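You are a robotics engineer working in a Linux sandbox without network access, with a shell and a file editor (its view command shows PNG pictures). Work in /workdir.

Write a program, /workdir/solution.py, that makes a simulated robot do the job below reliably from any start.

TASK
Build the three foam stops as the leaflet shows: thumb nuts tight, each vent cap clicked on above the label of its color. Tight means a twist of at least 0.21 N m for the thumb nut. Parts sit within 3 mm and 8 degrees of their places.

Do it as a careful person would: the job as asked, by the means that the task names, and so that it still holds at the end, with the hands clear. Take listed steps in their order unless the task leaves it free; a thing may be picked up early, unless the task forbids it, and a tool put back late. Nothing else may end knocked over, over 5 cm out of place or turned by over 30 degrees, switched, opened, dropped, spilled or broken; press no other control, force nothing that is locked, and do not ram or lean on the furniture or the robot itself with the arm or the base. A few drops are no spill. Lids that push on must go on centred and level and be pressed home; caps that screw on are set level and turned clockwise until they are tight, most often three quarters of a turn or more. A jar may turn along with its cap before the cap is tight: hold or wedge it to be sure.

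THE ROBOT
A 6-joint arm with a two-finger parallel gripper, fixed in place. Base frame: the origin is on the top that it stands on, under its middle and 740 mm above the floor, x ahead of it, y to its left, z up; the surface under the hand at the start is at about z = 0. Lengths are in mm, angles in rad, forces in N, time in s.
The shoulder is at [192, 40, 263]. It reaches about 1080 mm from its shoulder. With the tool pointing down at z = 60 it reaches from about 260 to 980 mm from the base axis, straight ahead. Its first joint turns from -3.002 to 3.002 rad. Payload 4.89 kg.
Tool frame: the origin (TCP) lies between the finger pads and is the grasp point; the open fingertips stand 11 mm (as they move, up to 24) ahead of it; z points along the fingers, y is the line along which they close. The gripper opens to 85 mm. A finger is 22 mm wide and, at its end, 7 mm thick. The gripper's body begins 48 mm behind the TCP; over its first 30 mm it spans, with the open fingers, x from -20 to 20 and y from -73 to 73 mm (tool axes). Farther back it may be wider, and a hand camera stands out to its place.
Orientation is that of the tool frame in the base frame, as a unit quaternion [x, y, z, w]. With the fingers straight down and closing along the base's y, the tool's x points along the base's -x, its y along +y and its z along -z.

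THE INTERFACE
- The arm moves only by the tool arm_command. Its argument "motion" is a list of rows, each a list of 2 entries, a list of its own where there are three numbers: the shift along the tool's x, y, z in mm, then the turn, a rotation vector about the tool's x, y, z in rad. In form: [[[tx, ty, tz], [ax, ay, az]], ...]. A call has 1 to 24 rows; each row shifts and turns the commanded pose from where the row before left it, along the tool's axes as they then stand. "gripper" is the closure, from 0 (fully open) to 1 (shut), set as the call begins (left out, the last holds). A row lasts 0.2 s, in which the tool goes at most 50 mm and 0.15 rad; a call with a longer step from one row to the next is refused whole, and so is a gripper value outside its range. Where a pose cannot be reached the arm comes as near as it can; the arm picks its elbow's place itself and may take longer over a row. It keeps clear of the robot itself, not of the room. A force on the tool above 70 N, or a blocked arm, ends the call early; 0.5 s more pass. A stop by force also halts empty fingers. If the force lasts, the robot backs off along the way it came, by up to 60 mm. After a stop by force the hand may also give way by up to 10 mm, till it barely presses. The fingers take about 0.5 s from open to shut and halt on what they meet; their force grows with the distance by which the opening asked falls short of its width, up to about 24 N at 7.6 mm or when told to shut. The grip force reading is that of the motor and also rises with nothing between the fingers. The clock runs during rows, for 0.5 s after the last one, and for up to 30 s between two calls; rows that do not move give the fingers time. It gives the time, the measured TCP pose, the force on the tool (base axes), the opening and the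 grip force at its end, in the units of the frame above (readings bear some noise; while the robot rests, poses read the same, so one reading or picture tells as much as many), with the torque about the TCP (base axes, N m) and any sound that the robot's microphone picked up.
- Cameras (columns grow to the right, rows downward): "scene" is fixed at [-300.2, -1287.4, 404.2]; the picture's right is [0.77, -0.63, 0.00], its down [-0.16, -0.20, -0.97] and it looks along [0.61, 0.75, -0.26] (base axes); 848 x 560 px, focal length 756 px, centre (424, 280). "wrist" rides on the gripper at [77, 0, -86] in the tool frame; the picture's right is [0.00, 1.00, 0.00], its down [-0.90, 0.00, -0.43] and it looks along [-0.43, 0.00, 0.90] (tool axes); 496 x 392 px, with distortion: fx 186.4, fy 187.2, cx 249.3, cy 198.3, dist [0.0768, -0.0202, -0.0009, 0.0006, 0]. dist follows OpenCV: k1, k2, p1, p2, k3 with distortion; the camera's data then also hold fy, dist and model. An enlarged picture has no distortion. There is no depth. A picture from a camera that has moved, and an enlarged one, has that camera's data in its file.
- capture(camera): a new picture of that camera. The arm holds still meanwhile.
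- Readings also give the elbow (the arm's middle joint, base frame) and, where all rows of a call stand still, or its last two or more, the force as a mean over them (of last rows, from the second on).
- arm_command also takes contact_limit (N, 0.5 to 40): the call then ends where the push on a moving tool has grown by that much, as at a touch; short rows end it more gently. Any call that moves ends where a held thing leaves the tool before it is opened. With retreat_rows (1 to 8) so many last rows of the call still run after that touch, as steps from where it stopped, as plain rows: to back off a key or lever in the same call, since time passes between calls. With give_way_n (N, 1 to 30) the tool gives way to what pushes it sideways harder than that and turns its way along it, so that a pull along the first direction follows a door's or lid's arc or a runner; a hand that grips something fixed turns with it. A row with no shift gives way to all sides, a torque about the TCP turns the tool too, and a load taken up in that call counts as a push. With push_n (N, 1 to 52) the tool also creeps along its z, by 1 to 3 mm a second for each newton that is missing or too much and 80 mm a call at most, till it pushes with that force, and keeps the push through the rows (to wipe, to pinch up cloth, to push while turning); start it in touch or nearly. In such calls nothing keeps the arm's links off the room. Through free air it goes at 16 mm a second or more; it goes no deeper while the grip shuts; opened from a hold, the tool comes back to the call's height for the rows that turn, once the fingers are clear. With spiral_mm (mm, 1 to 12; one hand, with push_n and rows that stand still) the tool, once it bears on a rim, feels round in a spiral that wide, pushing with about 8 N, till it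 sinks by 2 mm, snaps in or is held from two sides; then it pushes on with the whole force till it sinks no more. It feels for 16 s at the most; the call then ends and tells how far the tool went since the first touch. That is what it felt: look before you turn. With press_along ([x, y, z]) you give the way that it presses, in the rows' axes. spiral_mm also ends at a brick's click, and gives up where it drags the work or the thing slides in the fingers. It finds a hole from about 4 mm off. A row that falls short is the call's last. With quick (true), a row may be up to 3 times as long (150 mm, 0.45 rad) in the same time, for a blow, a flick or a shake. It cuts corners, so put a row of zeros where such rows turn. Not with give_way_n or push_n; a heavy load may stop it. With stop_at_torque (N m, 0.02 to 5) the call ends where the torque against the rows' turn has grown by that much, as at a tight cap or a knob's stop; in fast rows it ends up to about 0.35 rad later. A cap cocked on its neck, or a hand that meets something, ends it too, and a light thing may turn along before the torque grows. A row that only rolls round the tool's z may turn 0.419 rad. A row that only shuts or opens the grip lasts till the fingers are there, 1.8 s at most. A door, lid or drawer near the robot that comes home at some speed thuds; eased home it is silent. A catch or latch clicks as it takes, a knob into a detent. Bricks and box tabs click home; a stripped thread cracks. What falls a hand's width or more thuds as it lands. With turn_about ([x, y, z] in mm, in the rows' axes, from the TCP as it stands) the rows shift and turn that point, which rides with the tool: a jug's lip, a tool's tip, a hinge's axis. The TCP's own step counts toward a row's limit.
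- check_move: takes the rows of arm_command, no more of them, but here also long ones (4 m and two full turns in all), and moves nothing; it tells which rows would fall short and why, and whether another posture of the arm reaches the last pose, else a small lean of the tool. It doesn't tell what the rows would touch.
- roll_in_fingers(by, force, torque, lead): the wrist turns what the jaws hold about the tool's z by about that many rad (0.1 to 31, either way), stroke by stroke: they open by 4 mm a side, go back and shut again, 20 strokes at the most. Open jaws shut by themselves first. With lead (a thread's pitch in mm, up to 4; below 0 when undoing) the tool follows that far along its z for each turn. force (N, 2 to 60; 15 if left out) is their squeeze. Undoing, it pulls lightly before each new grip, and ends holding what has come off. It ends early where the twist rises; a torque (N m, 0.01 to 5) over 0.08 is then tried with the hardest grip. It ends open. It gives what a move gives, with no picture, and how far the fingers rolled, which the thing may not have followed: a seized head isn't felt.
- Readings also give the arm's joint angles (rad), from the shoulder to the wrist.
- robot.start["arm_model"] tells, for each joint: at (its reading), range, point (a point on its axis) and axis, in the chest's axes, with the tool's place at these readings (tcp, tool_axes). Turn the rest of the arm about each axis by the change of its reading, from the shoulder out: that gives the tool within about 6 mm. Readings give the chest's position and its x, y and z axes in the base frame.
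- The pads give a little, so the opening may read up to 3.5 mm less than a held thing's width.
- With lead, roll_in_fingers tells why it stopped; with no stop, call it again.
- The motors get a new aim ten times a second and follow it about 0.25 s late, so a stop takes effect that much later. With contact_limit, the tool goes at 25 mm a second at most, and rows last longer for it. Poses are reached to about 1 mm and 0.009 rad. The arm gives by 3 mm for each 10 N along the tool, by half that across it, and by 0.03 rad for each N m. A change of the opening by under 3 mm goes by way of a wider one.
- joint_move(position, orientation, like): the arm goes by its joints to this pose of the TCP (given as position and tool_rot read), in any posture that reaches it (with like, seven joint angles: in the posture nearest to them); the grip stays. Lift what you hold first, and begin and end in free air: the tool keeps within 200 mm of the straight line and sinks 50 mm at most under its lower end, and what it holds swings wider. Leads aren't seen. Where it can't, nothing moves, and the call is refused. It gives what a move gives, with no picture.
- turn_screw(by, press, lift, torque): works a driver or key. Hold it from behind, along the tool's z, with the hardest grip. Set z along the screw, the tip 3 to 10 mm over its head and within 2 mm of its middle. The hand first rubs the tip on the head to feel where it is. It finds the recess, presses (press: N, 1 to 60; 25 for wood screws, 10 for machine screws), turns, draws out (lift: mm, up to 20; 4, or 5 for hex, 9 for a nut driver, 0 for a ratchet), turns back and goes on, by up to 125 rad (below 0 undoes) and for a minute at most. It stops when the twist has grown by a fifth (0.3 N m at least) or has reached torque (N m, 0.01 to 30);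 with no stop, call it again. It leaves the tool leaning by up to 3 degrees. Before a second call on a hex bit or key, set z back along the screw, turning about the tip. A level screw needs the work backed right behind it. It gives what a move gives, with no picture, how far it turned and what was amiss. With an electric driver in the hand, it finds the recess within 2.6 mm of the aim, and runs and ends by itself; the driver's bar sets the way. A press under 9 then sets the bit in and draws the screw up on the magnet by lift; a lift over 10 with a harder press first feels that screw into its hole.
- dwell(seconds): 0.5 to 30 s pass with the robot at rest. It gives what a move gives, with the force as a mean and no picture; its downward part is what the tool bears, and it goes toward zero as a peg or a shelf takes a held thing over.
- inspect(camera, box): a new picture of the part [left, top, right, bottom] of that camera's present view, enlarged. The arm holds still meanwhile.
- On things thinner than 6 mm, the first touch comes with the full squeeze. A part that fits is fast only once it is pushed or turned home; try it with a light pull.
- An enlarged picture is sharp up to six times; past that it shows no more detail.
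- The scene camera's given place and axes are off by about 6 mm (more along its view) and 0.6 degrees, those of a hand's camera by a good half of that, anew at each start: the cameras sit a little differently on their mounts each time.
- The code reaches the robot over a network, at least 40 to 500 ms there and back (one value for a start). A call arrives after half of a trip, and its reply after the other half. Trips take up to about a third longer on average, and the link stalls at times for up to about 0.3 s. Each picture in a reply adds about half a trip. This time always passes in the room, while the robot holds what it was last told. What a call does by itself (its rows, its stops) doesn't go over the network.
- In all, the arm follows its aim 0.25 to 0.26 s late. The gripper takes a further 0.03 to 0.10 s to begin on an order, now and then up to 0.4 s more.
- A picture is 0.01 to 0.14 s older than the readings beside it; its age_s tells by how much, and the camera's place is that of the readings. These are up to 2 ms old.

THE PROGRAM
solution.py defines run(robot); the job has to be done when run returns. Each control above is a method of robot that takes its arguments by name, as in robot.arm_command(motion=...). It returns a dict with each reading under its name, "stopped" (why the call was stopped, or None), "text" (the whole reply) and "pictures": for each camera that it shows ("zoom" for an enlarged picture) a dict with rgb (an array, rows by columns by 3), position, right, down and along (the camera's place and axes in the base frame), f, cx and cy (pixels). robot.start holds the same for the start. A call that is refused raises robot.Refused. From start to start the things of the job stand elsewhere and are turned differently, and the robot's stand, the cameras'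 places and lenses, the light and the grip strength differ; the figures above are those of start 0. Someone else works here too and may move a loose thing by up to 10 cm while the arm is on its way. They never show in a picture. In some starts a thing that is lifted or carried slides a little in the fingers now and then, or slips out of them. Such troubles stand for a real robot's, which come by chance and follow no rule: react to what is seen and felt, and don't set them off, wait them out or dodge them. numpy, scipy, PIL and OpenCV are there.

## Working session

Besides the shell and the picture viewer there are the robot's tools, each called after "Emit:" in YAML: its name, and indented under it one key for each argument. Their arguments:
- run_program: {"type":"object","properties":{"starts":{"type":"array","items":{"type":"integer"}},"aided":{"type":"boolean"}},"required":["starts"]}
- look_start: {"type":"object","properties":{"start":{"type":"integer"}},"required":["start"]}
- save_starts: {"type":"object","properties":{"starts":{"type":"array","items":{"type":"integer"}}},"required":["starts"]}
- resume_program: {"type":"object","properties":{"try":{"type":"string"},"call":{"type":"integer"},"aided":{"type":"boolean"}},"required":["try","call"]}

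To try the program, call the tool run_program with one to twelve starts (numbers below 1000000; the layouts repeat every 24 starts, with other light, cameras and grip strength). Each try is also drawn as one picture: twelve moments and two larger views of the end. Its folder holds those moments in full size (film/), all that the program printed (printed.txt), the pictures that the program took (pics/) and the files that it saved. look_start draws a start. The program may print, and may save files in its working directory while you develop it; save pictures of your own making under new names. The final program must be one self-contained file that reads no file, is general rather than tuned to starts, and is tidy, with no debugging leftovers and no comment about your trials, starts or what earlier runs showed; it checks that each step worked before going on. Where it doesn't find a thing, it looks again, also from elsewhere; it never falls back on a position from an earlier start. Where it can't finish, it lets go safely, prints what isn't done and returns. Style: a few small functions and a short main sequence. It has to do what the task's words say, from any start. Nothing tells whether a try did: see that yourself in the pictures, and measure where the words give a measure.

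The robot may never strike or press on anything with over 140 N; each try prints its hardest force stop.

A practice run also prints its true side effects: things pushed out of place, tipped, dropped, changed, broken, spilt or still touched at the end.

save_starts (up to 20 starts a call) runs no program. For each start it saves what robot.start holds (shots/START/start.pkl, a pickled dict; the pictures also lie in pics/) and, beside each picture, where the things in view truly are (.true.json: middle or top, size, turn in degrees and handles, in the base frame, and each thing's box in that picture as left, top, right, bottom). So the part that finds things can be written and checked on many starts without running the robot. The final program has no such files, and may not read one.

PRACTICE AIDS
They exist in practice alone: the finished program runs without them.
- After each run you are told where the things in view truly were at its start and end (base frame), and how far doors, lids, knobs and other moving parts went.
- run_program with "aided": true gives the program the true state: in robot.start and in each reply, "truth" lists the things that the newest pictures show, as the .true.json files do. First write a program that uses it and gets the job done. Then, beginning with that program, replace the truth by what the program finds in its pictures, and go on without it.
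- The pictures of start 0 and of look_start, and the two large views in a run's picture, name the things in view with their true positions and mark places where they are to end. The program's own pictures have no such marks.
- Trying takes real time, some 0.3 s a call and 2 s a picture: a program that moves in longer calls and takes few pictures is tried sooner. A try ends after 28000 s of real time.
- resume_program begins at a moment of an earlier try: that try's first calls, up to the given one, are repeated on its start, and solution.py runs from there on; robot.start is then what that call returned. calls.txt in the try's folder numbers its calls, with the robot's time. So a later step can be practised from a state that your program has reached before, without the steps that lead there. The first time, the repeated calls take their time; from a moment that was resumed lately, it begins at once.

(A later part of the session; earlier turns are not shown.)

```bash
cd /workdir && cat src/60_build.py
```

```text
# ---------------------------------------------------------------- handling a part

def holding(bench):
    return bench.grip is not None and -4 < bench.arm.opening - 2 * bench.grip.kind.radius < 2


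def hover_height(bench, part, goal, axes):
    """How far over its goal the open hand is clear of the part and, reach allowing, of all that stands near."""
    hand, posts = goal + hand_points(2 * part.kind.radius + GAPE) @ axes.T, bench.posts(but_part=part)
    near, height = posts[gap(posts[:, :3], goal) - posts[:, 2] < 220], part.top + 15 - hand[:, 2].min()
    while clearance(hand + height * UP, 0, near) < 8 and posture(goal + (height + 35) * UP, axes):
        height += 10
    return height


def pick(bench, part, grip, axes):
    """Grips the part, after a last close look if it stands ready."""
    arm, goal = bench.arm, part.middle - axes @ grip.middle
    hover = hover_height(bench, part, way_out(goal, axes), axes) * UP
    arm.travel(way_out(goal, axes) + hover + 25 * UP, axes, gripper=closure(2 * part.kind.radius + GAPE))
    if part.known:
        seen, quality = fit_part([bench.eyes.close(part.box(12))], part, ACROSS)
        if quality < 0.5:
            bench.forget(part)
            raise Setback("it is not where it was")
        part.middle, goal = seen.middle, seen.middle - axes @ grip.middle
    arm.line(way_out(goal, axes) + hover, axes)
    if arm.feel(way_out(goal, axes), axes, 6):
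        arm.settle(goal, axes)
    if arm.tcp[2] > goal[2] + 4:
        raise Setback("the fingers met something beside it")
    bench.forget(part)
    arm.grip(0)
    bench.grip = replace(grip, middle=(part.middle - arm.tcp) @ axes * [1, 0, 1])
    if not holding(bench):
        raise Setback("the fingers missed it")


def carry(bench, middle, axes):
    """Brings the held part's middle to this place, passing over the rods."""
    arm, grip = bench.arm, bench.grip
    goal = middle - axes @ grip.middle
    arm.travel(goal, axes, height=max(grip.carry_z(axes), grip.carry_z(arm.axes)))
    if not holding(bench):
        raise Setback("it slipped out of the fingers")
    return goal


def let_go(bench):
    """Opens the fingers a little and lifts the hand clear."""
    arm, bench.grip = bench.arm, None
    arm.grip(arm.opening + 12)
    arm.lift(CARRY_Z)


def set_down(bench, lean):
    """Sets the held part down on a free place, with the hand at this lean."""
    grip = bench.grip
    _, axes, middle = plan_resting(bench, grip, lean)
    if axes is None:
        raise Setback("there is no room to set it down")
    goal = carry(bench, middle + 30 * UP, axes)
    if bench.arm.line(goal - 18 * UP, axes, contact_limit=4):
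        bench.arm.follow([(goal - depth * UP, axes) for depth in range(20, 35)], contact_limit=3)
    let_go(bench)
    bench.loose.append(Part(grip.kind, middle, axes @ orientation(0.0, grip.lean)[2]))


def sink(bench, goal, axes, slack):
    """Lowers the tool to about the goal; where the held part bears on something before, feels round for the hole."""
    arm = bench.arm
    for spiral in (4, 7, None):
        arm.feel(at_z(arm.aim, goal[2]), axes, 12)
        if not holding(bench):
            raise Setback("it slipped out of the fingers")
        if arm.tcp[2] < goal[2] + slack:
            return
        if spiral and arm.push(10, spiral_mm=spiral):
            arm.line(at_z(goal, arm.tcp[2] + 3), axes)
    raise Setback("it did not go all the way on")


def put_on(bench, station, axes):
    """Carries the held part to its rod, lowers it till it bears on its seat, and lets it go."""
    arm, kind = bench.arm, bench.grip.kind
    over = carry(bench, bench.on_station(kind, station, ROD_TOP + 6).middle, axes)
    arm.settle(over, axes)
    base, seat = over - (ROD_TOP + 6) * UP, kind.seat + max(shortfall(bench.grip), -kind.tips)
    if kind in (SEAL, TUBE) and seat < SPIGOT_TOP:
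        sink(bench, base + (SPIGOT_TOP + 5) * UP, axes, 8)
        arm.settle(base + (SPIGOT_TOP + 5) * UP, axes)
    sink(bench, base + (seat - 2) * UP, axes, 5.5)
    if kind in CAPS.values():
        arm.push(15)
    let_go(bench)


def widest_stroke(arm, tcp):
    """The tool's axes at the start of the widest turn that it can make here, pointing down, and that turn."""
    headings = wrist_and_azimuth(tcp, orientation(0.0, 0.0))[1] + np.pi + np.arange(2.6, -2.7, -0.2)
    stretches, _ = ndimage.label([arm.fits(tcp, orientation(heading, 0.0)) for heading in headings])
    lengths = np.bincount(stretches, minlength=2)[1:]
    if lengths.max() < 5:
        raise Unfinished("the hand has no room to turn a thumb nut")
    headings = headings[stretches == lengths.argmax() + 1]
    return orientation(headings[0], 0.0), np.ptp(headings)


def twist_home(arm, stroke):
    """Twists in ever longer jerks, which slipping fingers pass on best; gives the most that the wrist felt."""
    jerks, felt = 0.1 * 1.25 ** np.arange(11), 0.0
    for jerk in jerks[np.cumsum(jerks) < stroke]:
        if felt < FIRM:
            arm.roll(jerk)
            felt = max(felt, arm.reply["wrist_torque"][2])
    return felt


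def tighten(bench, station):
    """Runs the nut down stroke by stroke, and twists it till it was felt firm once or tight twice."""
    arm, goal = bench.arm, bench.plate.rod(station) + (NUT_TIPS + finger_reach(2 * NUT.radius)) * UP
    axes, stroke = widest_stroke(arm, goal)
    arm.travel(goal + 30 * UP, axes, gripper=closure(2 * NUT.radius + 12))
    start, down, proofs = arm.reply["joint angles"][-1], False, 0
    for _ in range(int(50 / stroke) + 8):
        if not (arm.feel(goal, axes, 8) and arm.settle(goal, axes)):
            raise Setback("the fingers met something beside it")
        arm.grip(0)
        if abs(arm.opening - 2 * NUT.radius) > 4:
            raise Setback("the fingers missed it")
        if down:
            felt = twist_home(arm, stroke)
            down, proofs = felt > TIGHT / 2, proofs + (felt > TIGHT) + (felt >= FIRM)
        else:
            down = not arm.roll(stroke, lead=THREAD, stop_at_torque=TIGHT / 2)
        if proofs >= 2:
            return let_go(bench)
        arm.grip(2 * NUT.radius + 12)
        arm.roll(start - arm.reply["joint angles"][-1])
    raise Setback("it did not come tight")


def click(bench, station, kind):
    """Presses a cap home with the shut fingertips."""
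    arm, grip = bench.arm, Grip(kind, np.array([0, 0, finger_reach(0) + kind.height / 2]), 0.0)
    cap = bench.on_station(kind, station, kind.seat)
    axes = best_axes(bench, grip, cap.middle, 0.0, bench.posts(but_station=station))[1]
    if axes is None:
        raise Unfinished("the hand can't get over a vent cap")
    goal = cap.middle - axes @ grip.middle
    arm.travel(goal + 15 * UP, axes, gripper=1.0)
    if not arm.line(goal - 4 * UP, axes, contact_limit=5):
        arm.push(25)
    arm.line(goal + 25 * UP, axes)
    if not arm.snapped:
        raise Setback("it did not click")


# ---------------------------------------------------------------- the steps

def examine(bench, part):
    """Takes a close look at a part whose posture is in doubt, and stands it up if need be."""
    kind, views = part.kind, bench.eyes.round_about(part, bench.posts(but_part=part))
    bench.forget(part)
    seen, quality = find_posture(views, part, bench.floor(part.middle)) if views else (None, 0)
    if quality < 0.45:
        return bench.mistaken.append(part)
    bench.loose.append(seen)
    seen.known = seen.axis[2] > 0.99 and (kind != SEAL or abs(seen.foot[2] - SEAL.rest) < 3)
    if seen.known:
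        seen.axis = UP
    else:
        right(bench, seen)


def right(bench, part):
    """Picks up a part that has fallen or is hemmed in, and sets it down better."""
    plan = plan_righting(bench, part)
    if plan is None:
        raise Unfinished(f"the {part.kind.name} lies where the hand can't get at it")
    grip, axes, lean = plan
    part.known = False
    pick(bench, part, grip, axes)
    set_down(bench, lean)


def draw_out(bench, part, grip, axes):
    """If the hand would brush something as it grips a head, draws that into the open; tells whether it did."""
    arm, opening = bench.arm, 2 * part.kind.radius + GAPE
    room = clearance(part.middle + (hand_points(opening) - grip.middle) @ axes.T, 0, bench.posts(but_part=part))
    plan = part.kind == HEAD and room < 0 and len(bench.failed_axes) < 3 and plan_drawing(bench, part)
    if plan:
        touch, axes, shift = plan
        part.known = False
        arm.travel(at_z(touch, CARRY_Z), axes, gripper=closure(opening))
        if arm.feel(touch - 6 * UP, axes, 5) or arm.tcp[2] > touch[2] + 4:
            raise Setback("the fingertip missed it")
        arm.push(6, shift)
        arm.lift(CARRY_Z)
        part.middle = part.middle + shift
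    return bool(plan)


def fit(bench, kind, station):
    """Takes such a part, first standing it up or drawing it out if need be, and puts it on."""
    for _ in range(8):
        parts = sorted((part for part in bench.loose if part.kind == kind), key=lambda part: part.known)
        if not parts:
            raise Setback("none was found")
        plan = parts[0].known and plan_fitting(bench, parts, station)
        if not plan:
            (right if parts[0].known else examine)(bench, parts[0])
            continue
        part, grip, pick_axes, put_axes = plan
        if not draw_out(bench, part, grip, pick_axes):
            pick(bench, part, grip, pick_axes)
            return put_on(bench, station, put_axes)
    raise Setback("it would not stand up")


def look_at_rod(bench, kind, station):
    """Such a part as it shows on this rod, on its seat or hanging above; None if none does."""
    seat = bench.on_station(kind, station, kind.seat)
    views = bench.eyes.round_about(seat, bench.posts(but_station=station))
    guesses = [replace(seat, middle=seat.middle + rise * UP) for rise in (0, 6, 12)]
    for size, way in product((0.5, 1), flat(HEADINGS[::6])) if kind == SEAL else ():
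        guesses.append(Part(kind, seat.middle + size * (11 * UP + 15 * way), unit(UP + size * way / 2)))
    seen, quality = max((fit_part(views, guess, ANY_WAY) for guess in guesses if views), key=quality_of, default=(0, 0))
    if quality > 0.45 and gap(seen.middle, seat.middle) < 22 and seen.middle[2] > seat.middle[2] - 8:
        return seen


def square_up(bench, kind, station):
    """Shuts the fingers about the rod from two sides, so that a part that hangs there drops onto its seat."""
    arm, grip = bench.arm, usual_grip(kind, kind.lean * 1.4)
    middle, posts = bench.on_station(kind, station, kind.seat).middle, bench.posts(but_station=station)
    for diagonal in bench.plate.yaw + np.radians([45, -45]):
        axes = best_axes(bench, grip, middle, grip.lean, posts, diagonal + np.radians([-15, 0, 15, 165, 180, 195]))[1]
        if axes is not None:
            goal = middle - axes @ grip.middle
            arm.travel(at_z(goal, CARRY_Z), axes, gripper=0.0)
            if arm.feel(goal, axes, 6):
                arm.grip(2 * kind.radius + 8)
                arm.grip(2 * kind.radius)
            let_go(bench)


def check_seat(bench, kind, station):
    """Tells whether such a part shows on this rod; if it hangs above its seat, sees to that."""
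    seen = look_at_rod(bench, kind, station)
    if seen and seen.middle[2] > kind.seat + kind.height / 2 + 3:
        bench.on_rod = True
        square_up(bench, kind, station)
        raise Setback("it hung above its seat")
    return bool(seen)


def recover(bench, kind, station):
    """Frees the hand after a setback, and finds out whether the part is on its rod all the same."""
    arm, grip = bench.arm, bench.grip
    middle = arm.tcp + arm.axes @ grip.middle if grip else arm.tcp
    at_rod, foot = gap(middle, bench.plate.rod(station)) < 30, middle[2] - kind.height / 2
    threaded = bool(grip) and at_rod and foot < ROD_TOP - 3
    if holding(bench) and not (threaded and foot < kind.seat + 20):
        return set_down(bench, np.clip(grip.lean, -0.7, 1.05))
    let_go(bench)
    if at_rod:
        bench.on_rod = check_seat(bench, kind, station) or threaded


def attempt_step(bench, kind, station, attempt):
    """Does what is left of the step; after a setback, first finds out how things stand."""
    if attempt:
        recover(bench, kind, station)
    if attempt and not bench.on_rod:
        bench.survey(list(tour(bench.eyes, bench.plate, 0.15 * (attempt % 4 - 1))))
    if not bench.on_rod:
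        fit(bench, kind, station)
        bench.on_rod = True
        if kind == SEAL:    # it can tip in the fingers unfelt
            check_seat(bench, kind, station)
    if kind == NUT:
        tighten(bench, station)
    if kind in CAPS.values() and not bench.arm.snapped:
        click(bench, station, kind)


def do_step(bench, kind, station):
    """Puts one part on, and makes it fast if it is a nut or a cap."""
    bench.arm.snapped, bench.on_rod, bench.failed_axes = False, False, []
    for attempt in range(ATTEMPTS):
        try:
            attempt_step(bench, kind, station, attempt)
            return bench.built[station].append(kind)
        except Setback as setback:
            print(f"{kind.name}, foam stop {station + 1}: {setback}")
            bench.failed_axes.append(bench.arm.axes)
    raise Unfinished(f"the {kind.name} could not be put on")


def withdraw(bench):
    """Lowers whatever is held till it rests, lets it go, and lifts the hand clear."""
    arm = bench.arm
    if holding(bench):
        with suppress(Setback):
            arm.feel(at_z(arm.aim, 0), arm.aim_axes, 4)
    with suppress(Setback):
        let_go(bench)
        arm.lift(300)


def run(robot):
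    eyes, bench = Eyes(Arm(robot)), None
    try:
        bench = Bench(eyes, *measure_plate(eyes, find_plate(eyes)))
        for kind, station in bench.steps():
            do_step(bench, kind, station)
        print("The three foam stops are built.")
    except (Unfinished, robot.Refused) as reason:
        left = [f"{kind.name} on foam stop {station + 1}" for kind, station in bench.missing()] if bench else ["all"]
        print(f"Stopped: {reason}. Not done: {', '.join(left)}.")
    if bench:
        withdraw(bench)
```

```bash
cd /workdir && cat src/00_head.py src/05_arm.py
```

```text
"""Builds the three foam stops: seals, floats, sight tubes, heads, thumb nuts, vent caps.

The hand camera finds the plate by its labels, is calibrated on them, and finds the parts by their silhouettes.
Each part is then picked up and lowered onto its rod by feel. After a setback the robot looks again and goes on.

Lengths are in mm, angles in rad. A tool orientation is given by its heading (the side that the hand camera is on)
and its lean (which raises that side, so that a rod passes beside the palm).
"""
from contextlib import suppress
from dataclasses import dataclass, replace
from functools import cache, lru_cache
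from itertools import chain, permutations, product

import cv2
import numpy as np
from scipy import ndimage
from scipy.optimize import least_squares
from scipy.spatial.distance import cdist
from scipy.spatial.transform import Rotation as Rot

UP = np.array([0.0, 0.0, 1.0])
STILL = [[0, 0, 0], [0, 0, 0]]

SHOULDER = np.array([60.0, 0.0, 263.0])
UPPER_ARM, FOREARM, SIDE_OFFSET, WRIST_LINK, TOOL_LENGTH = 425.0, 392.0, 134.0, 100.0, 242.0
LINK_RADII = (58, 48, 58, 50, 42)       # from the upper arm out
CAMERA, CAMERA_PITCH = np.array([77.0, 0.0, -86.0]), 0.445
STAND = (-140, 150, -215, 215, 105)     # the robot's own: from and to x, from and to y, top
POLE = np.array([-70.0, -155.0, 0.0])   # on that stand
CARRY_Z, CARRY_FOOT = 225.0, 195.0      # how high the empty hand and a part's foot travel
GAPE = 16.0                             # how much wider than a part the fingers open

PITCH, LABEL_SIZE, LABEL_Z, LABEL_TO_ROD = 98.0, (74.0, 26.0), 4.3, 47.0
LABEL_COLOURS = ("red", "green", "orange")
ROD_TOP, SPIGOT_TOP = 166.0, 50.0
CELL = 4                                # of the table's map
THREAD, NUT_TIPS = 1.0, 141.5           # the rod's pitch, the fingertips' height by a nut
TIGHT, FIRM = 0.21, 0.36                # the twist asked for, and one that leaves no doubt, in N m
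ATTEMPTS, HOPELESS = 10, 150.0          # goes at one step; the cost beyond which a plan is no good


class Setback(Exception):
    """A step went wrong in a way that another go may mend."""


class Unfinished(Exception):
    """The job can't be finished."""


def flat(angle):
    """The level direction at this angle."""
    return np.stack([np.cos(angle), np.sin(angle), np.zeros_like(angle)], -1)


def bearing_of(vector):
    return np.arctan2(vector[1], vector[0])


def wrap(angle):
    return (angle + np.pi) % (2 * np.pi) - np.pi


def unit(vectors):
    return vectors / np.linalg.norm(vectors, axis=-1, keepdims=True)


def gap(a, b):
    """The distance across the table."""
    return np.linalg.norm((a - b)[..., :2], axis=-1)


def at_z(point, z):
    return np.r_[point[:2], z]


def cost_of(choice):
    return choice[0]


def quality_of(fit):
    return fit[1]


# ---------------------------------------------------------------- the arm

def orientation(heading, lean):
    upright = np.column_stack([flat(heading), flat(heading - np.pi / 2), -UP])
    return upright @ Rot.from_rotvec([0, lean, 0]).as_matrix()


def heading_and_lean(axes):
    return np.arctan2(axes[0, 1], -axes[1, 1]), np.arctan2(axes[2, 0], -axes[2, 2])


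def turn_between(axes, other):
    return Rot.from_matrix(axes.T @ other).as_rotvec()


def closure(opening):
    return float(np.clip(1 - opening / 85, 0, 1))


def finger_reach(opening):
    """How far the fingertips stand ahead of the TCP."""
    return 24 - 54 * (1 - np.sqrt(1 - (max(opening / 2 - 5, 0) / 57) ** 2))


@cache
def hand_points(opening, spacing=12):
    """Points all over the fingers, their links, the palm, the camera and the box opposite, in the tool's frame."""
    pad, tip = opening / 2, finger_reach(opening)
    boxes = [(-11, 11, pad, pad + 7, tip - 22, tip), (-12, 12, pad, pad + 14, tip - 42, tip - 24),
             (-15, 15, pad, max(pad + 32, 50), tip - 70, tip - 44), (-20, 20, 0, 70, -110, -62),
             (-20, 20, 0, 25, -60, -48), (65, 101, 0, 15, -120, -84), (-57, -34, 0, 25, -130, -92)]
    half = np.array([point for box in boxes for point in product(
        *[np.linspace(a, b, int((b - a) / spacing) + 2) for a, b in zip(box[::2], box[1::2])])])
    return np.vstack([half, half * [1, -1, 1]])


def wrist_and_azimuth(tcp, axes):
    """The wrist's place from the shoulder, and the way that the arm points."""
    wrist = tcp - TOOL_LENGTH * axes[:, 2] - SHOULDER
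    return wrist, bearing_of(wrist) - np.arcsin(SIDE_OFFSET / max(gap(wrist, 0), SIDE_OFFSET))


def meets_itself(lines, hand):
    """Whether the links, given as rows of points from the base out, or the hand come too near the robot."""
    body, wrist = lines[:3].reshape(-1, 3), lines[-2:].reshape(-1, 3)
    return (np.any(gap(lines[2], POLE) < 72) or np.any(gap(lines[4:], POLE) < 87)
            or np.any(gap(lines[3], POLE) < np.interp(range(12), [0, 10], [72, 87]))
            or cdist(wrist, body).min() < 145 or cdist(hand, body).min() < 100)


def posture(tcp, axes):
    """How strained the arm is, and balls (x, y, z, radius) round its links; None if it can't take the pose."""
    wrist, azimuth = wrist_and_azimuth(tcp, axes)
    side = flat(azimuth + np.pi / 2)
    link = unit(np.cross(axes[:, 2], side))
    roll = np.arctan2(np.cross(axes[:, 0], link) @ axes[:, 2], -link @ axes[:, 0])
    knuckle = wrist - WRIST_LINK * link - SIDE_OFFSET * side
    span = np.linalg.norm(knuckle)
    if gap(wrist, 0) < SIDE_OFFSET + 50 or not 175 < span < UPPER_ARM + FOREARM - 2 or abs(roll) > 2.88 or azimuth < -2:
        return None
    along = (span ** 2 + UPPER_ARM ** 2 - FOREARM ** 2) / (2 * span)
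    elbow = (along * knuckle + np.sqrt(UPPER_ARM ** 2 - along ** 2) * np.cross(knuckle, side)) / span
    links = np.array([(-160 * UP, 0 * UP), (0 * UP, 190 * side), (138 * side, elbow + 138 * side), (elbow, knuckle),
                      (knuckle, knuckle + 40 * side), (knuckle + 130 * side, wrist), (wrist, wrist + 115 * axes[:, 2])])
    lines = SHOULDER + np.linspace(links[:, 0], links[:, 1], 12, axis=1)
    if meets_itself(lines, tcp + hand_points(85, 99) @ axes.T):
        return None
    strain = abs(roll) / 3 + max(span - 780, 0) / 10
    return strain, np.column_stack([lines[2:].reshape(-1, 3), np.repeat(LINK_RADII, 12)])


def clearance(points, radii, posts):
    """The least room between these balls and upright posts (x, y, radius, top)."""
    across = cdist(points[:, :2], posts[:, :2]) - posts[:, 2]
    above = points[:, 2:] - posts[:, 3]
    distance = np.maximum(np.maximum(across, above), 0.7 * (across + above))
    return (distance.min(1, initial=100) - radii).min(initial=100)


@cache
def stand_posts():
    x1, x2, y1, y2, top = STAND
    return np.array([[x, y, 15, top] for x in np.linspace(x1, x2 - 15, 12) for y in np.linspace(y1 + 15, y2 - 15, 24)])


def way_out(tcp, axes):
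    """From where the hand can go straight up: here, or back along the fingers if they are by the robot's stand."""
    hemmed_in = clearance(tcp + hand_points(40) @ axes.T, 0, stand_posts()) < 15
    return tcp - 60 * axes[:, 2] * hemmed_in


def route(start, goal, height, detour):
    """Poses that lead up to the height, round the base, and straight down.

    With a detour they go round at an easy distance, which they join and leave that angle aside from the two ends.
    """
    stops, poses = [], [(way_out(*start), start[1])]
    for tcp, axes in (poses[0], goal):
        (wrist, azimuth), (heading, lean) = wrist_and_azimuth(tcp, axes), heading_and_lean(axes)
        heading = azimuth + np.pi + wrap(heading - azimuth - np.pi)
        stops.append([bearing_of(wrist), gap(wrist, 0), max(tcp[2], height), heading, lean])
    if detour is not None:
        stops[1:1] = [[max(bearing + detour, -1.45), np.clip(radius, 450, 700), *rest]
                      for bearing, radius, *rest in stops]
    for here, there in zip(stops, stops[1:]):
        sweep = np.abs(np.subtract(here, there)) @ [max(here[1], there[1]) / 60, 1 / 60, 1 / 60, 5, 5]
        for bearing, radius, z, heading, lean in np.linspace(here, there, int(sweep) + 2):
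            axes = orientation(heading, lean)
            poses.append((at_z(SHOULDER + radius * flat(bearing) + TOOL_LENGTH * axes[:, 2], z), axes))
    return poses + [goal]


def rows_through(tcp, axes, poses):
    """The rows that lead from this pose through the others, each with the pose that it reaches."""
    for goal, goal_axes in poses:
        turn = turn_between(axes, goal_axes)
        count = int(max(np.linalg.norm(goal - tcp) / 48, np.linalg.norm(turn) / 0.145)) + 1
        shift, turn = (goal - tcp) / count, turn / count
        for _ in range(count):
            row = [(axes.T @ shift).tolist(), turn.tolist()]
            tcp, axes = tcp + shift, axes @ Rot.from_rotvec(turn).as_matrix()
            yield row, tcp, axes


class Arm:
    """Moves the tool. Rows count from the commanded pose, so this keeps an estimate of it: the aim."""

    def __init__(self, robot):
        self.robot = robot
        self.tall = np.zeros((0, 4))    # the posts that routes must keep clear of
        self.snapped = False
        self.note(robot.start, fresh=True)

    def note(self, reply, fresh=False, feeling=False):
        """Takes in a reply; tells whether the call ran to its end. Only a call that feels its way may end early."""
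        self.reply, self.opening = reply, reply["opening"]
        self.tcp, self.axes = np.array(reply["position"]), Rot.from_quat(reply["tool_rot"]).as_matrix()
        self.snapped |= any(line.startswith("heard") and "snap" in line for line in reply["text"].splitlines())
        stop = "a pose was out of reach" if "out of reach" in reply["text"] else reply["stopped"]
        if fresh or stop:
            self.aim, self.aim_axes, self.doubt = self.tcp, self.axes, 1.0
        trust = self.doubt / (self.doubt + 1)
        self.aim, self.doubt = self.aim + trust * (self.tcp - self.aim), trust
        self.aim_axes = self.aim_axes @ Rot.from_rotvec(0.25 * turn_between(self.aim_axes, self.axes)).as_matrix()
        mishaps = ("left the tool", "its limit", "out of reach", "blocked")
        if stop and (not feeling or any(words in stop for words in mishaps)):
            raise Setback(stop.split(";")[0])
        return not stop

    def follow(self, poses, **options):
        """Goes through the poses; tells whether it got to the last one without a touch."""
        rows = list(rows_through(self.aim, self.aim_axes, poses))
        for first in range(0, len(rows), 24):
            batch = rows[first:first + 24]
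            self.doubt += 0.03 + (np.linalg.norm(batch[-1][1] - self.aim) / 150) ** 2
            self.aim, self.aim_axes = batch[-1][1:]
            reply = self.robot.arm_command(motion=[row[0] for row in batch], **options)
            if not self.note(reply, feeling="contact_limit" in options):
                return False
        return True

    def line(self, goal, axes=None, **options):
        return self.follow([(goal, self.aim_axes if axes is None else axes)], **options)

    def lift(self, z):
        free = way_out(self.aim, self.aim_axes)
        self.follow([(free, self.aim_axes), (at_z(free, max(free[2], z)), self.aim_axes)])

    def feel(self, goal, axes, force):
        """Goes toward the goal till a touch; tells whether there was none. A jerk of the arm can pass for a touch."""
        before = np.inf
        while not self.line(goal, axes, contact_limit=force):
            left = np.linalg.norm(goal - self.tcp)
            if not 3 < left < before - 1.5:
                return False
            before = left
        return True

    def fits(self, tcp, axes):
        """Whether the robot can take this pose, clear of all tall things, also with a part in the hand."""
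        _, balls = posture(tcp, axes) or (None, None)
        hand = tcp + np.vstack([hand_points(85, 99) @ axes.T, (CARRY_FOOT - CARRY_Z) * UP])
        return (balls is not None and clearance(hand, 10, self.tall) > 0
                and clearance(balls[:, :3], balls[:, 3], self.tall) > 0)

    def travel(self, goal, axes, height=CARRY_Z, **options):
        """Takes the first of a few routes that fits, or the best: rather a tight pose than one out of reach."""
        best = (np.inf, None)
        for rise, detour in product((0, 60, 110), (None, 0, -0.25, 0.25)):
            poses = route((self.aim, self.aim_axes), (goal, axes), height + rise, detour)
            misfit = sum(1 if posture(*pose) else 3 for pose in poses[:-1] if not self.fits(*pose))
            best = min(best, (misfit, poses), key=cost_of)
            if best[0] == 0:
                break
        self.follow(best[1], **options)

    def unfold(self):
        """If the arm is bent over backwards, swings it away from the pole and brings it over to the front."""
        _, back, _, bend, *_ = self.reply["joint angles"]
        for shoulder, elbow in np.linspace((back, bend), (0, 1.7), 4) if back < -0.8 else ():
            tilts = np.array([shoulder, shoulder + elbow])
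            ahead, up = np.array([np.sin(tilts), np.cos(tilts)]) @ [UPPER_ARM, FOREARM]
            tcp = SHOULDER + [ahead + WRIST_LINK, SIDE_OFFSET, up - TOOL_LENGTH]
            joints = [0, shoulder, 0, elbow, shoulder + elbow, np.pi / 2, 0]
            self.note(self.robot.joint_move(position=tcp.tolist(), orientation=[0, 1, 0, 0], like=joints), fresh=True)

    def settle(self, goal, axes):
        """Corrects the pose till it reads close to the goal; tells whether nothing was in the way."""
        for _ in range(3):
            if gap(self.tcp, goal) > 0.5 or abs(self.tcp[2] - goal[2]) > 1:
                self.doubt += 0.3
                if not self.line(goal, axes, contact_limit=8):
                    return False
        return True

    def grip(self, opening):
        self.note(self.robot.arm_command(motion=[STILL], gripper=closure(opening)))

    def push(self, force, shift=(0, 0, 0), **options):
        """Presses straight down with this force, while it shifts by that much; tells whether nothing gave way."""
        down, row = (self.axes.T @ -UP).tolist(), [(self.axes.T @ shift / 4).tolist(), [0, 0, 0]]
        reply = self.robot.arm_command(motion=[row] * 4, push_n=force, press_along=down, **options)
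        return self.note(reply, fresh=True, feeling=True)

    def roll(self, angle, lead=0.0, **options):
        """Turns about the tool's z, going along it by the lead for each turn; tells whether it got to the end."""
        count = int(abs(angle) / 0.4) + 1
        row = [[0, 0, lead * angle / count / (2 * np.pi)], [0, 0, angle / count]]
        reply = self.robot.arm_command(motion=[row] * count, **options)
        return self.note(reply, fresh=True, feeling="stop_at_torque" in options)
```

```bash
cd /workdir && cat src/40_eyes.py src/50_bench.py; cat dev/trace.py; cat dev/t_mc.py dev/t_mc2.py; cat dev/build.sh
```

```text
# ---------------------------------------------------------------- looking

LOOKOUTS = (    # the camera's place along and across the plate, its height, its heading from the plate's row, its lean
    (0, -120, 380, 1.6, 0.45), (260, -140, 430, 1.9, 0.45), (400, -100, 430, -1.4, 0.0), (280, 150, 430, 1.4, 0.0),
    (240, 220, 430, 2.3, 0.0), (240, 120, 430, 0.3, 0.45), (300, 220, 430, 0.0, 0.2), (220, 310, 430, -1.7, 0.45),
    (0, 190, 380, -2.6, 0.2), (-160, 80, 430, 3.0, 0.6), (-220, 310, 430, -1.4, 0.45), (-320, 180, 430, -2.6, 0.0),
    (-360, 100, 430, -2.9, 0.2), (-400, 300, 430, 2.1, 0.0), (-280, 150, 430, 1.7, 0.0), (-260, -140, 430, 1.2, 0.45))


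class Eyes:
    """Takes pictures with the hand camera."""

    def __init__(self, arm):
        self.arm, self.mount = arm, np.zeros(9)
        self.lens = arm.robot.start["pictures"]["wrist"]
        self.held = arm.axes.T @ View(self.lens).axes

    def wide(self):
        return View(self.arm.robot.capture(camera="wrist")["pictures"]["wrist"]).remount(self.mount)

    def foresee(self, tcp, axes):
        """The camera as it would stand with the tool at this pose."""
        view = View(self.lens)
        view.given = tcp + axes @ CAMERA, axes @ self.held
        return view.remount(self.mount)

    def close(self, points):
        """An enlarged picture that holds these points."""
        view = self.foresee(self.arm.tcp, self.arm.axes)
        pixels = view.pixel(points)
        low, high = pixels.min(0), pixels.max(0)
        half = view.size / 2 * np.clip(((high - low + 16) / view.size).max(), 1 / 5, 1)
        middle = np.clip((low + high) / 2, half, view.size - half)
        reply = self.arm.robot.inspect(camera="wrist", box=np.r_[middle - half, middle + half].tolist())
        return View(reply["pictures"]["zoom"]).remount(self.mount)

    def stand(self, eye, heading, lean, serves=lambda view: True):
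        """Brings the open hand's camera as near to this place and heading as it can; tells whether it could."""
        outward = unit((eye - SHOULDER) * [1, 1, 0])
        changes = product(range(-400, 301, 25), np.arange(-1.5, 1.6, 0.25))
        for slide, swing in sorted(changes, key=lambda change: abs(change[0]) / 200 + abs(change[1])):
            axes = orientation(heading + swing, lean)
            tcp = eye + slide * outward - axes @ CAMERA
            room = (self.arm.fits(tcp + shift * outward, axes) for shift in (-25, 25))
            if gap(tcp, SHOULDER) > 300 and serves(self.foresee(tcp, axes)) and all(room):
                with suppress(Setback):
                    self.arm.travel(tcp, axes, gripper=0.0)
                    return True
                break
        return False

    def round_about(self, part, posts):
        """Enlarged pictures of the part from three places, where neither the hand nor a post hides it."""
        def serves(view):
            sight = np.linspace(view.eye, part.middle, 30)
            return (view.shows(part.box(0)).all() and all(gap(view.eye, other.eye) > 70 for other in views)
                    and clearance(sight, part.extent / 2, posts[posts[:, 3] > part.top + 15]) > 0)

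        over, outward, views = at_z(part.middle, max(305, part.top + 220)), bearing_of(part.middle - SHOULDER), []
        for (away, lean), heading in product(((160, 0.2), (80, 0.6)), outward + np.array([1.2, np.pi, -1.2])):
            if len(views) < 3 and self.stand(over + away * flat(heading), heading, lean, serves):
                views.append(self.close(part.box(25)))
        return views


def find_plate(eyes):
    """Finds the plate in the first pictures, and makes sure from above; looks from elsewhere if need be."""
    views = [View(picture) for picture in eyes.arm.robot.start["pictures"].values()]
    bearing = bearing_of(eyes.arm.tcp - SHOULDER)
    eyes.arm.unfold()
    for swing in (0, 0.6, -0.6, 1.2, -1.2):
        if swing:
            eyes.stand(SHOULDER + 450 * flat(bearing + swing) + 220 * UP, bearing + swing + np.pi, 0.0)
            views = [eyes.wide(), View(eyes.arm.robot.capture(camera="scene")["pictures"]["scene"])]
        score, plate = spot_plate(views, SHOULDER, 1000, 7)
        if score > 0.5:
            eyes.stand(plate.point(0, -70, 380), plate.yaw + np.pi / 2, CAMERA_PITCH)
            score, plate = spot_plate([eyes.wide()], plate.middle, 260, 2)
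            if score > 0.7:
                return plate
    raise Unfinished("the plate with its three labels was not found")


def tour(eyes, plate, aside=0.0):
    """Takes pictures from all round the plate; with aside, from somewhat other places."""
    for along, across, z, heading, lean in LOOKOUTS:
        if eyes.stand(plate.point(along * (1 + aside), across + 100 * aside, z), plate.yaw + heading + aside, lean):
            yield eyes.wide()


def measure_plate(eyes, plate):
    """Calibrates on the labels during two tours; gives the plate's exact place and the tours' views."""
    rim, wides, closes, tcps = plate.label_edges()[0], [], [], []
    for view in chain(tour(eyes, plate), tour(eyes, plate, 0.3)):
        wides.append(view)
        if view.shows(rim).mean() > 0.6:
            closes.append(eyes.close(rim))
            tcps.append(eyes.arm.tcp)
    for across in (0, -6, 6) if len(closes) > 3 else ():
        exact, eyes.mount, share = calibrate(closes, tcps, replace(plate, middle=plate.point(0, across, LABEL_Z)))
        if share > 0.6:
            return exact, [view.remount(eyes.mount) for view in wides]
    raise Unfinished("the plate's place could not be measured")


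# ---------------------------------------------------------------- what stands where

def shares(views, ground, *shades):
    """For each shade, the share of the views that show it at each place."""
    shown = [view.shows(ground) for view in views]
    for shade in shades:
        votes = sum(seen & (view.read(view.shade(shade), ground) > 0.5) for view, seen in zip(views, shown))
        yield votes / np.maximum(sum(shown), 1)


def table_top(bare):
    """The cells within the outline of the largest stretch of bare table."""
    stretches, count = ndimage.label(ndimage.binary_opening(bare, np.ones((5, 5))))
    if not count:
        raise Unfinished("the table does not show in the pictures")
    largest = stretches == np.bincount(stretches[stretches > 0]).argmax()
    return cv2.fillConvexPoly(np.zeros(bare.shape, np.uint8), cv2.convexHull(np.argwhere(largest.T)), 1) > 0


def clutter_heights(covered, wood, paper):
    """The seals' rail is low and a leaflet's stand slopes up; all else counts as the taller the wider it is."""
    depth = CELL * ndimage.distance_transform_edt(ndimage.binary_opening(covered, np.ones((3, 3))))
    patches, count = ndimage.label(depth)
    rail, leaflet = (ndimage.mean(share, patches, range(count + 1))[patches] > 0.3 for share in (wood, paper))
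    rail &= np.isin(patches, patches[depth > 20])
    behind = CELL * np.cumsum(ndimage.maximum_filter1d(leaflet & (depth > 0), 99, axis=0), axis=1)
    heights = [0, np.where(depth > 20, SEAL.rest, 1), np.minimum(35 + 1.7 * behind, 270)]
    return np.select([depth == 0, rail, leaflet], heights, np.minimum(50 + 1.4 * depth, 240))


def same_place(part, others):
    """How many of the others are such a part at this place."""
    return sum(other.kind == part.kind and gap(part.middle, other.middle) < 15 for other in others)


class Bench:
    """Knows the loose parts, what is built, and all else on the table as upright posts (x, y, radius, top)."""

    def __init__(self, eyes, plate, views):
        self.eyes, self.arm, self.plate, self.first_views = eyes, eyes.arm, plate, views
        self.built = [[], [], []]       # the kinds on each rod
        self.loose, self.mistaken, self.homes = [], [], []
        self.grip, self.on_rod, self.failed_axes = None, False, []      # of the step under way
        self.survey(views)
        self.homes = list(self.loose)

    def steps(self):
        """The parts in the leaflet's order, with their stations."""
        rounds = [[kind] * 3 for kind in (SEAL, FLOAT, TUBE, HEAD, NUT)] + [[CAPS[c] for c in self.plate.colours]]
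        return [(kind, station) for kinds in rounds for station, kind in enumerate(kinds)]

    def missing(self):
        return [(kind, station) for kind, station in self.steps() if kind not in self.built[station]]

    def forget(self, part):
        self.loose = [other for other in self.loose if other is not part]

    def floor(self, places):
        return LABEL_Z * self.plate.covers(places)

    def on_station(self, kind, station, foot):
        """Such a part, upright on this station's rod with its foot at that height."""
        return Part.standing(kind, self.plate.rod(station) + foot * UP)

    def survey(self, views):
        """Keeps the parts that still show where they were, seeks the rest, and maps all else."""
        along, across = np.mgrid[-640:641:CELL, -320:521:CELL]
        ground = self.plate.point(along[..., None], across[..., None])
        bare, wood, paper = shares(views, ground, "table", "wood", "paper")
        table = table_top(bare > 0)
        self.loose = [part for part in self.loose if part.known and rating(views, part) > 0.35]
        for kind in (TUBE, FLOAT, HEAD, SEAL, *CAPS.values(), NUT):
            self.add_parts(views, kind, ground[table] + self.floor(ground[table])[:, None] * UP)
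        self.add_clutter(ground, table & (bare == 0), wood, paper)
        from_edge = CELL * ndimage.distance_transform_edt(np.pad(table, 1))[1:-1, 1:-1]
        handy = (from_edge > 80) & (abs(gap(ground, SHOULDER) - 580) < 180) & (ground[..., 0] > 160)
        self.inland = ground[::8, ::8][handy[::8, ::8]]

    def add_parts(self, views, kind, ground):
        """At first the parts stand ready; later they may lie in any way, but hardly where something else showed."""
        first = views is self.first_views
        wanted = sum(other == kind for other, _ in self.missing()) - sum(part.kind == kind for part in self.loose)
        homes = [home for home in self.homes if home.kind == kind and not same_place(home, self.mistaken)]
        overlooked = len(homes) < sum(other == kind for other, _ in self.steps())
        models = [Part.standing(kind, kind.rest * UP)] if first else postures(kind, 8)
        found = [pair for model in models if wanted for pair in spot_parts(views, model, ground)]
        for score, part in sorted(found, key=lambda pair: 0.4 * same_place(pair[1], self.mistaken) - pair[0]):
            taken = any(gap(part.middle, near.middle) < 0.7 * (kind.radius + near.kind.radius) for near in self.loose)
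            expected = same_place(part, homes) or (overlooked and part.axis[2] == 1)
            likely = expected or rating(self.first_views, part) < score - 0.2
            if wanted and score > (0.6 if first else 0.45) and likely and not taken:
                self.loose.append(part)
                wanted -= 1

    def add_clutter(self, ground, covered, wood, paper):
        """Turns what hides the table into posts, but for the loose parts."""
        plate = self.plate.covers(ground)
        for part in self.loose:
            covered &= (gap(ground, part.middle) > part.extent + 14) | (part.kind == SEAL and part.known)
        tops = np.where(plate, LABEL_Z, clutter_heights(covered & ~plate, wood, paper))
        chosen = (tops > 0) & (~ndimage.binary_erosion(tops > 0) | ((np.indices(tops.shape) % 4).sum(0) == 0))
        posts = np.column_stack([ground[chosen][:, :2], np.full(chosen.sum(), CELL / 2), tops[chosen]])
        self.fixed = np.vstack([posts, stand_posts()])
        self.arm.tall = self.fixed[self.fixed[:, 3] > 150]

    def station_posts(self, station):
        """The rod, the spigot, the body, the parts on them, and the two hose barbs."""
        rod, shapes = self.plate.rod(station), [(5, ROD_TOP), (19, SPIGOT_TOP), (28, SEAL.seat)]
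        shapes += [(kind.radius, kind.seat + kind.height) for kind in self.built[station]]
        barbs = [[*(rod + 40 * flat(self.plate.yaw + turn))[:2], 12, 28] for turn in (1.1, 2.05)]
        return [[*rod[:2], radius, top] for radius, top in shapes] + barbs

    def posts(self, but_part=None, but_station=None):
        parts = [[*part.middle[:2], part.extent, part.top] for part in self.loose if part is not but_part]
        stations = [self.station_posts(station) for station in range(3) if station != but_station]
        return np.vstack([self.fixed, *parts, *stations])

    def free_places(self, kind):
        """Where to set such a part down: a seal on its rail, others near the plate where there is room."""
        if kind == SEAL:
            pegs = [home.foot for home in self.homes if home.kind == SEAL]
            return [peg for peg in pegs if all(gap(peg, part.foot) > 45 for part in self.loose if part.known)]
        posts = self.posts()
        room = (cdist(self.inland[:, :2], posts[:, :2]) - posts[:, 2]).min(1)
        return self.inland[np.argsort(gap(self.inland, self.plate.middle) / 6 - np.minimum(room, 120))[:12:4]]
def near(part,far=60):
    c=[t for t in SPY.truth if t['name']==_N.get(part.kind.name,part.kind.name)]
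    if not c: return '-'
    t=min(c,key=lambda t:np.linalg.norm(np.array(t['centre'])-part.middle)); d=np.array(t['centre'])-part.middle
    return f"true-est {np.round(d,1)} tilt {t['tilt']}" if np.linalg.norm(d)<far else '-'
def hl(a): return np.degrees(heading_and_lean(a)).round()
B=[None]
after(None,'calibrate',lambda r,*a:(log('plate',r[0].middle,np.degrees(r[0].yaw),r[1],r[2]),keep('cal',middle=r[0].middle,yaw=r[0].yaw,colours=r[0].colours,mount=r[1])))
def _sv(r,b,v):
    B[0]=b; log('survey',len(v),'views',len(b.loose),'of',len(b.missing()),[(p.kind.name,p.middle.round().tolist(),p.axis.round(1).tolist()) for p in b.loose if not p.known])
    keep('survey',fixed=b.fixed,n=len(v))
after(Bench,'survey',_sv)
after(None,'plan_fitting',lambda r,b,ps,s:log('==',ps[0].kind.name,s,*([r[0].middle,hl(r[2]),hl(r[3]),'short',float(shortfall(r[1]))] if r else ['NOTE no plan'])))
after(None,'plan_righting',lambda r,b,p:log('   NOTE right',p.kind.name,p.middle,p.axis*10,*([r[0].middle,'upright at',float(np.degrees(r[0].lean)),hl(r[1]),'down',float(np.degrees(r[2]))] if r else ['no plan'])))
after(None,'find_posture',lambda r,v,p,f:(log('   NOTE posture',p.kind.name,len(v),r[0].middle,r[0].axis*10,float(r[1]),near(r[0])),keep('posture',kind=p.kind.name,middle=p.middle,axis=p.axis,n=len(v))))
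def _fp(r,v,p,f):
    LASTQ.append(r)
    if f is ACROSS: log('   fit',r[0].middle-p.middle,float(r[1]),near(r[0])); keep('fit',kind=p.kind.name,middle=p.middle)
after(None,'fit_part',_fp)
after(None,'pick',lambda r,b,p,g,a:log('   held',b.grip.middle-g.middle,'opening',b.arm.opening))
after(None,'sink',lambda r,b,g,a,s:log('   sink over',float(b.arm.tcp[2]-g[2]),'in hand',near(Part(b.grip.kind,b.arm.tcp+b.arm.axes@b.grip.middle,UP))))
after(Arm,'push',lambda r,arm,*a,**k:log('   push',a,k,arm.tcp))
def nutyaw(arm):
    t=[t['yaw'] for t in SPY.truth if t['name']=='thumb nut' and gap(np.array(t['centre']),arm.tcp)<5 and t['centre'][2]>130]
    return t[0] if t else np.nan
Y0=[0]
def past(arm): return float(np.degrees(wrap(np.radians(Y0[0]-nutyaw(arm)))))
def _ws(r,arm,tcp): Y0[0]=nutyaw(arm); log('   stroke',float(r[1]))
after(None,'widest_stroke',_ws)
def _th(r,arm,s):
    log('   TWIST',float(r),'past',past(arm),'gf',arm.reply['grasp_force'])
    if STRIP and not STRIPPED and arm.reply['grasp_force']>40 and r>FIRM and np.isfinite(past(arm)):
        STRIPPED.append(1)
        for i in range(STRIP): arm.roll(0.41); log('   TWIST strip',arm.reply['wrist_torque'][2],past(arm))
STRIPPED=[]
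after(None,'twist_home',_th)
_lg=let_go
def let_go(b):
    if b.grip: 
        p=Part(b.grip.kind,b.arm.tcp+b.arm.axes@b.grip.middle,UP); n=near(p)
        if p.middle[2]<60 and min(gap(p.middle,b.plate.rod(s)) for s in range(3))>20: log('   NOTE letting go',n)
    _lg(b)
after(None,'set_down',lambda r,b,l:log('   NOTE set down',b.loose[-1].middle,b.loose[-1].axis*10))
LASTQ=[]
def _la(r,b,k,s):
    seat=Part.standing(k,b.plate.rod(s)+k.seat*UP); q=max(LASTQ[-(19 if k==SEAL else 3):],key=lambda x:x[1])
    log('   NOTE look_at_rod',k.name,bool(r),q[0].middle-seat.middle,float(q[1]),near(seat,40)); keep('rod',kind=k.name,station=s)
after(None,'look_at_rod',_la)
after(None,'draw_out',lambda r,b,p,g,a:r and log('   NOTE drawn',p.middle,near(p,120)))
after(None,'plan_drawing',lambda r,b,p:log('   NOTE draw plan',r and (r[0],hl(r[1]),r[2])))
after(None,'square_up',lambda r,b,k,s:log('   NOTE squared up'))
after(None,'click',lambda r,*a:log('   NOTE clicked'))
for _n in ('put_on','tighten','fit','carry','recover','check_seat'): after(None,_n,lambda *a:None)
# injected troubles: DROPS={key: {(kind name, station): (share of route, extra lean) or slide mm or 'look'}}
_put=put_on
def put_on(bench,station,axes):
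    kind=bench.grip.kind
    d=DROPS.get(KEY[0],{}).pop((kind.name.split()[-1],station),None)
    if isinstance(d,tuple):
        arm=bench.arm; goal=bench.plate.rod(station)+230*UP
        poses=route((arm.aim,arm.aim_axes),(goal,axes),230,False); n=max(1,int(len(poses)*d[0]))
        arm.follow(poses[:n]); h,l=heading_and_lean(arm.aim_axes); a=orientation(h,l+d[1])
        if d[1] and arm.fits(arm.aim,a): arm.line(arm.aim,a)
        arm.grip(85); arm.grip(0); log('   NOTE injected drop',kind.name,arm.tcp); raise Setback('injected drop')
    if isinstance(d,int):
        log('   NOTE injected slide',kind.name,d); bench.grip=replace(bench.grip,middle=bench.grip.middle+d*UP@axes)
    if isinstance(d,float):
        log('   NOTE injected side slide',kind.name,d); bench.grip=replace(bench.grip,middle=bench.grip.middle+d*flat(heading_and_lean(axes)[0])@axes)
    if d in ('rod','hang'):
        arm=bench.arm; over=carry(bench,Part.standing(kind,bench.plate.rod(station)+(ROD_TOP+6)*UP).middle,axes)
        if d=='hang': arm.line(over-75*UP+[0,0,0],contact_limit=8); over=arm.aim+([5,6,0] if kind==SEAL else [2,2,0])
        arm.line(over+[1.5,1,0]); arm.grip(85); arm.grip(0); log('   NOTE injected drop on rod',kind.name); raise Setback('injected drop')
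    _put(bench,station,axes)
    if d=='look':
        look_at_rod(bench,kind,station)
        if station==0: look_at_rod(bench,kind,1)
KEY=[None]
_run=spied(run)
def run(robot):
    KEY[0]=next((k for k in DROPS if 'truth' in robot.start and abs(robot.start['truth'][0]['centre'][0]-k)<2.5),None)
    _run(robot)
import sys; sys.path.insert(0,'dev')
from t_route import *
import copy
def layouts():
    runs={}
    for f in sorted(glob.glob('dev/cache/0*.pkl')): r=os.path.basename(f)[:-4]; runs[int(r.split('start')[1])%24]=r
    return runs
def full_bench(run):
    f=f'dev/cache/full_{run}.pkl'
    if not os.path.exists(f):
        plate,W,L=cached(run); e=A(); e.arm=A(); b=Bench(e,plate,W)
        along, across = np.mgrid[-640:641:CELL, -320:521:CELL]; ground = plate.point(along[..., None], across[..., None]); table=table_top(next(shares(W,ground,'table'))>0)
        pickle.dump(((plate.middle,plate.yaw,plate.colours),b.fixed,b.inland,[(p.kind.name,p.middle) for p in b.loose],ground[::2,::2][table[::2,::2]]),open(f,'wb'))
    pl,fixed,inland,loose,table=pickle.load(open(f,'rb'))
    b=Bench.__new__(Bench); b.plate=Plate(*pl); b.fixed=fixed; b.inland=inland; b.failed_axes=[]; b.loose=[Part(KINDS[k],m,UP,True) for k,m in loose]; b.homes=list(b.loose); b.built=[[],[],[]]; b.table=table
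    b.eyes=eyes_of(st0['pictures']['wrist'],Rot.from_quat(st0['tool_rot']).as_matrix(),fixed); b.arm=b.eyes.arm; return b
def drops(lay,seed=0):
    rng=np.random.default_rng(lay+100*seed); b=full_bench(layouts()[lay])
    for kind,st in b.steps():
        parts=sorted([p for p in b.loose if p.kind==kind],key=lambda p:p.middle@flat(b.plate.yaw))
        if parts:
            p=parts[0]; b.forget(p); posts=b.posts(); hi=posts[posts[:,3]>5]
            for _ in range(200):
                M=postures(kind,8); lev=[m for m in M if abs(m.axis[2])==1]
                m=M[0] if kind==SEAL else lev[rng.integers(len(lev))] if rng.random()<(0.85 if kind in (HEAD,NUT) else 0.3) else replace(M[-1],axis=flat(rng.uniform(0,7)))
                t=rng.random()**2; pos=at_z(p.middle*(1-t)+b.plate.rod(st)*t+rng.normal(0,60,3),0); pos[2]=b.floor(pos); q=replace(m,middle=m.middle+pos)
                pts=at_z(q.middle,0)+np.linspace(-1,1,3)[:,None]*q.axis*[1,1,0]*max(kind.height/2-kind.radius*.7,0)
                if gap(b.table,pos).min()<8 and clearance(pts,kind.radius,hi)>0: yield b,q; break
        b.built[st].append(kind)
if __name__=='__main__':
  n=0
  for lay in sorted(layouts())[int(sys.argv[1])::2]:
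    for b,q in drops(lay,int(sys.argv[2])):
        b.loose.append(q); n+=1; st=[s for k,s in b.missing()][0]
        ok=(q.axis[2]==1 and q.kind!=SEAL and plan_fitting(b,[q],st)) or plan_righting(b,q)
        if not ok:
            pc=np.array([(q.middle-b.plate.middle)@flat(b.plate.yaw+a) for a in (0,np.pi/2)]); tall=b.posts(but_part=q); tall=tall[tall[:,3]>5]; d=gap(tall[:,:3],q.middle)-tall[:,2]
            print(lay,q.kind.name,'up %.0f'%q.axis[2],'plate',pc.round(),'base',q.middle[:2].round(),'r %.0f'%gap(q.middle,SHOULDER),'nearest %.0f top %.0f'%(d.min(),tall[d.argmin(),3]),'draw',bool(plan_drawing(b,q)),flush=True)
        b.forget(q)
  print('of',n)
import sys; sys.path.insert(0,'dev')
from t_mc import *
def by_ends(b,q,devs):
    k=q.kind; pk=Kind('x','',((k.height/2,0),(k.height/2,2*k.radius)),0,0); p=Part(pk,q.middle,UP); best=np.inf
    for lean in RIGHTING_LEANS:
        for g,down,tilt in righting_grips(p,0.,lean):
            if tilt==0: best=min(best,best_axes(b,g,q.middle,lean,b.posts(but_part=q),[bearing_of(q.axis)+s*np.pi/2+d for s in (-1,1) for d in devs])[0])
    return best
def askew(b,q,devs):
    best=np.inf
    for h,lean in product(bearing_of(q.axis)+np.array([0,np.pi]),RIGHTING_LEANS):
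        for g,down,tilt in righting_grips(q,h,lean): best=min(best,best_axes(b,g,q.middle,lean,b.posts(but_part=q),[h+d for d in devs])[0])
    return best
n=0; cases=[]
for seed in range(3):
  for lay in sorted(layouts())[int(sys.argv[1])::2]:
    for b,q in drops(lay,seed):
        b.loose.append(q); n+=1; st=[s for k,s in b.missing()][0]
        ok=(q.axis[2]==1 and q.kind!=SEAL and plan_fitting(b,[q],st)) or plan_righting(b,q)
        if not ok:
            cases.append((lay,[[k.name for k in B] for B in b.built],[(p.kind.name,p.middle,p.axis,p.known) for p in b.loose]))
            pc=np.array([(q.middle-b.plate.middle)@flat(b.plate.yaw+a) for a in (0,np.pi/2)]); tall=b.posts(but_part=q); tall=tall[tall[:,3]>5]; d=gap(tall[:,:3],q.middle)-tall[:,2]
            print(lay,q.kind.name[-5:],'up %.0f'%q.axis[2],pc.round(),'r %.0f'%gap(q.middle,SHOULDER),'near %.0f top %.0f'%(d.min(),tall[d.argmin(),3]),*(['axis %.0f'%np.degrees(wrap(bearing_of(q.axis)-b.plate.yaw)),'straight %.0f askew %.0f ends %.0f ends askew %.0f'%(askew(b,q,(0,)),askew(b,q,(-.2,.2,-.4,.4)),by_ends(b,q,(0,)),by_ends(b,q,(0,-.2,.2,-.4,.4)))] if q.axis[2]==0 else []),flush=True)
        b.forget(q)
print('of',n); pickle.dump(cases,open(f'dev/cache/cases{sys.argv[1]}.pkl','wb'))
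#!/bin/bash
cd /workdir
if [ -z "$1" ]; then cat src/*.py > solution.py; else (cat src/*.py dev/hook.py; echo "$2"; cat $1) > solution.py; fi
python -c "exec(open('/workdir/solution.py').read())" && wc -l solution.py
```

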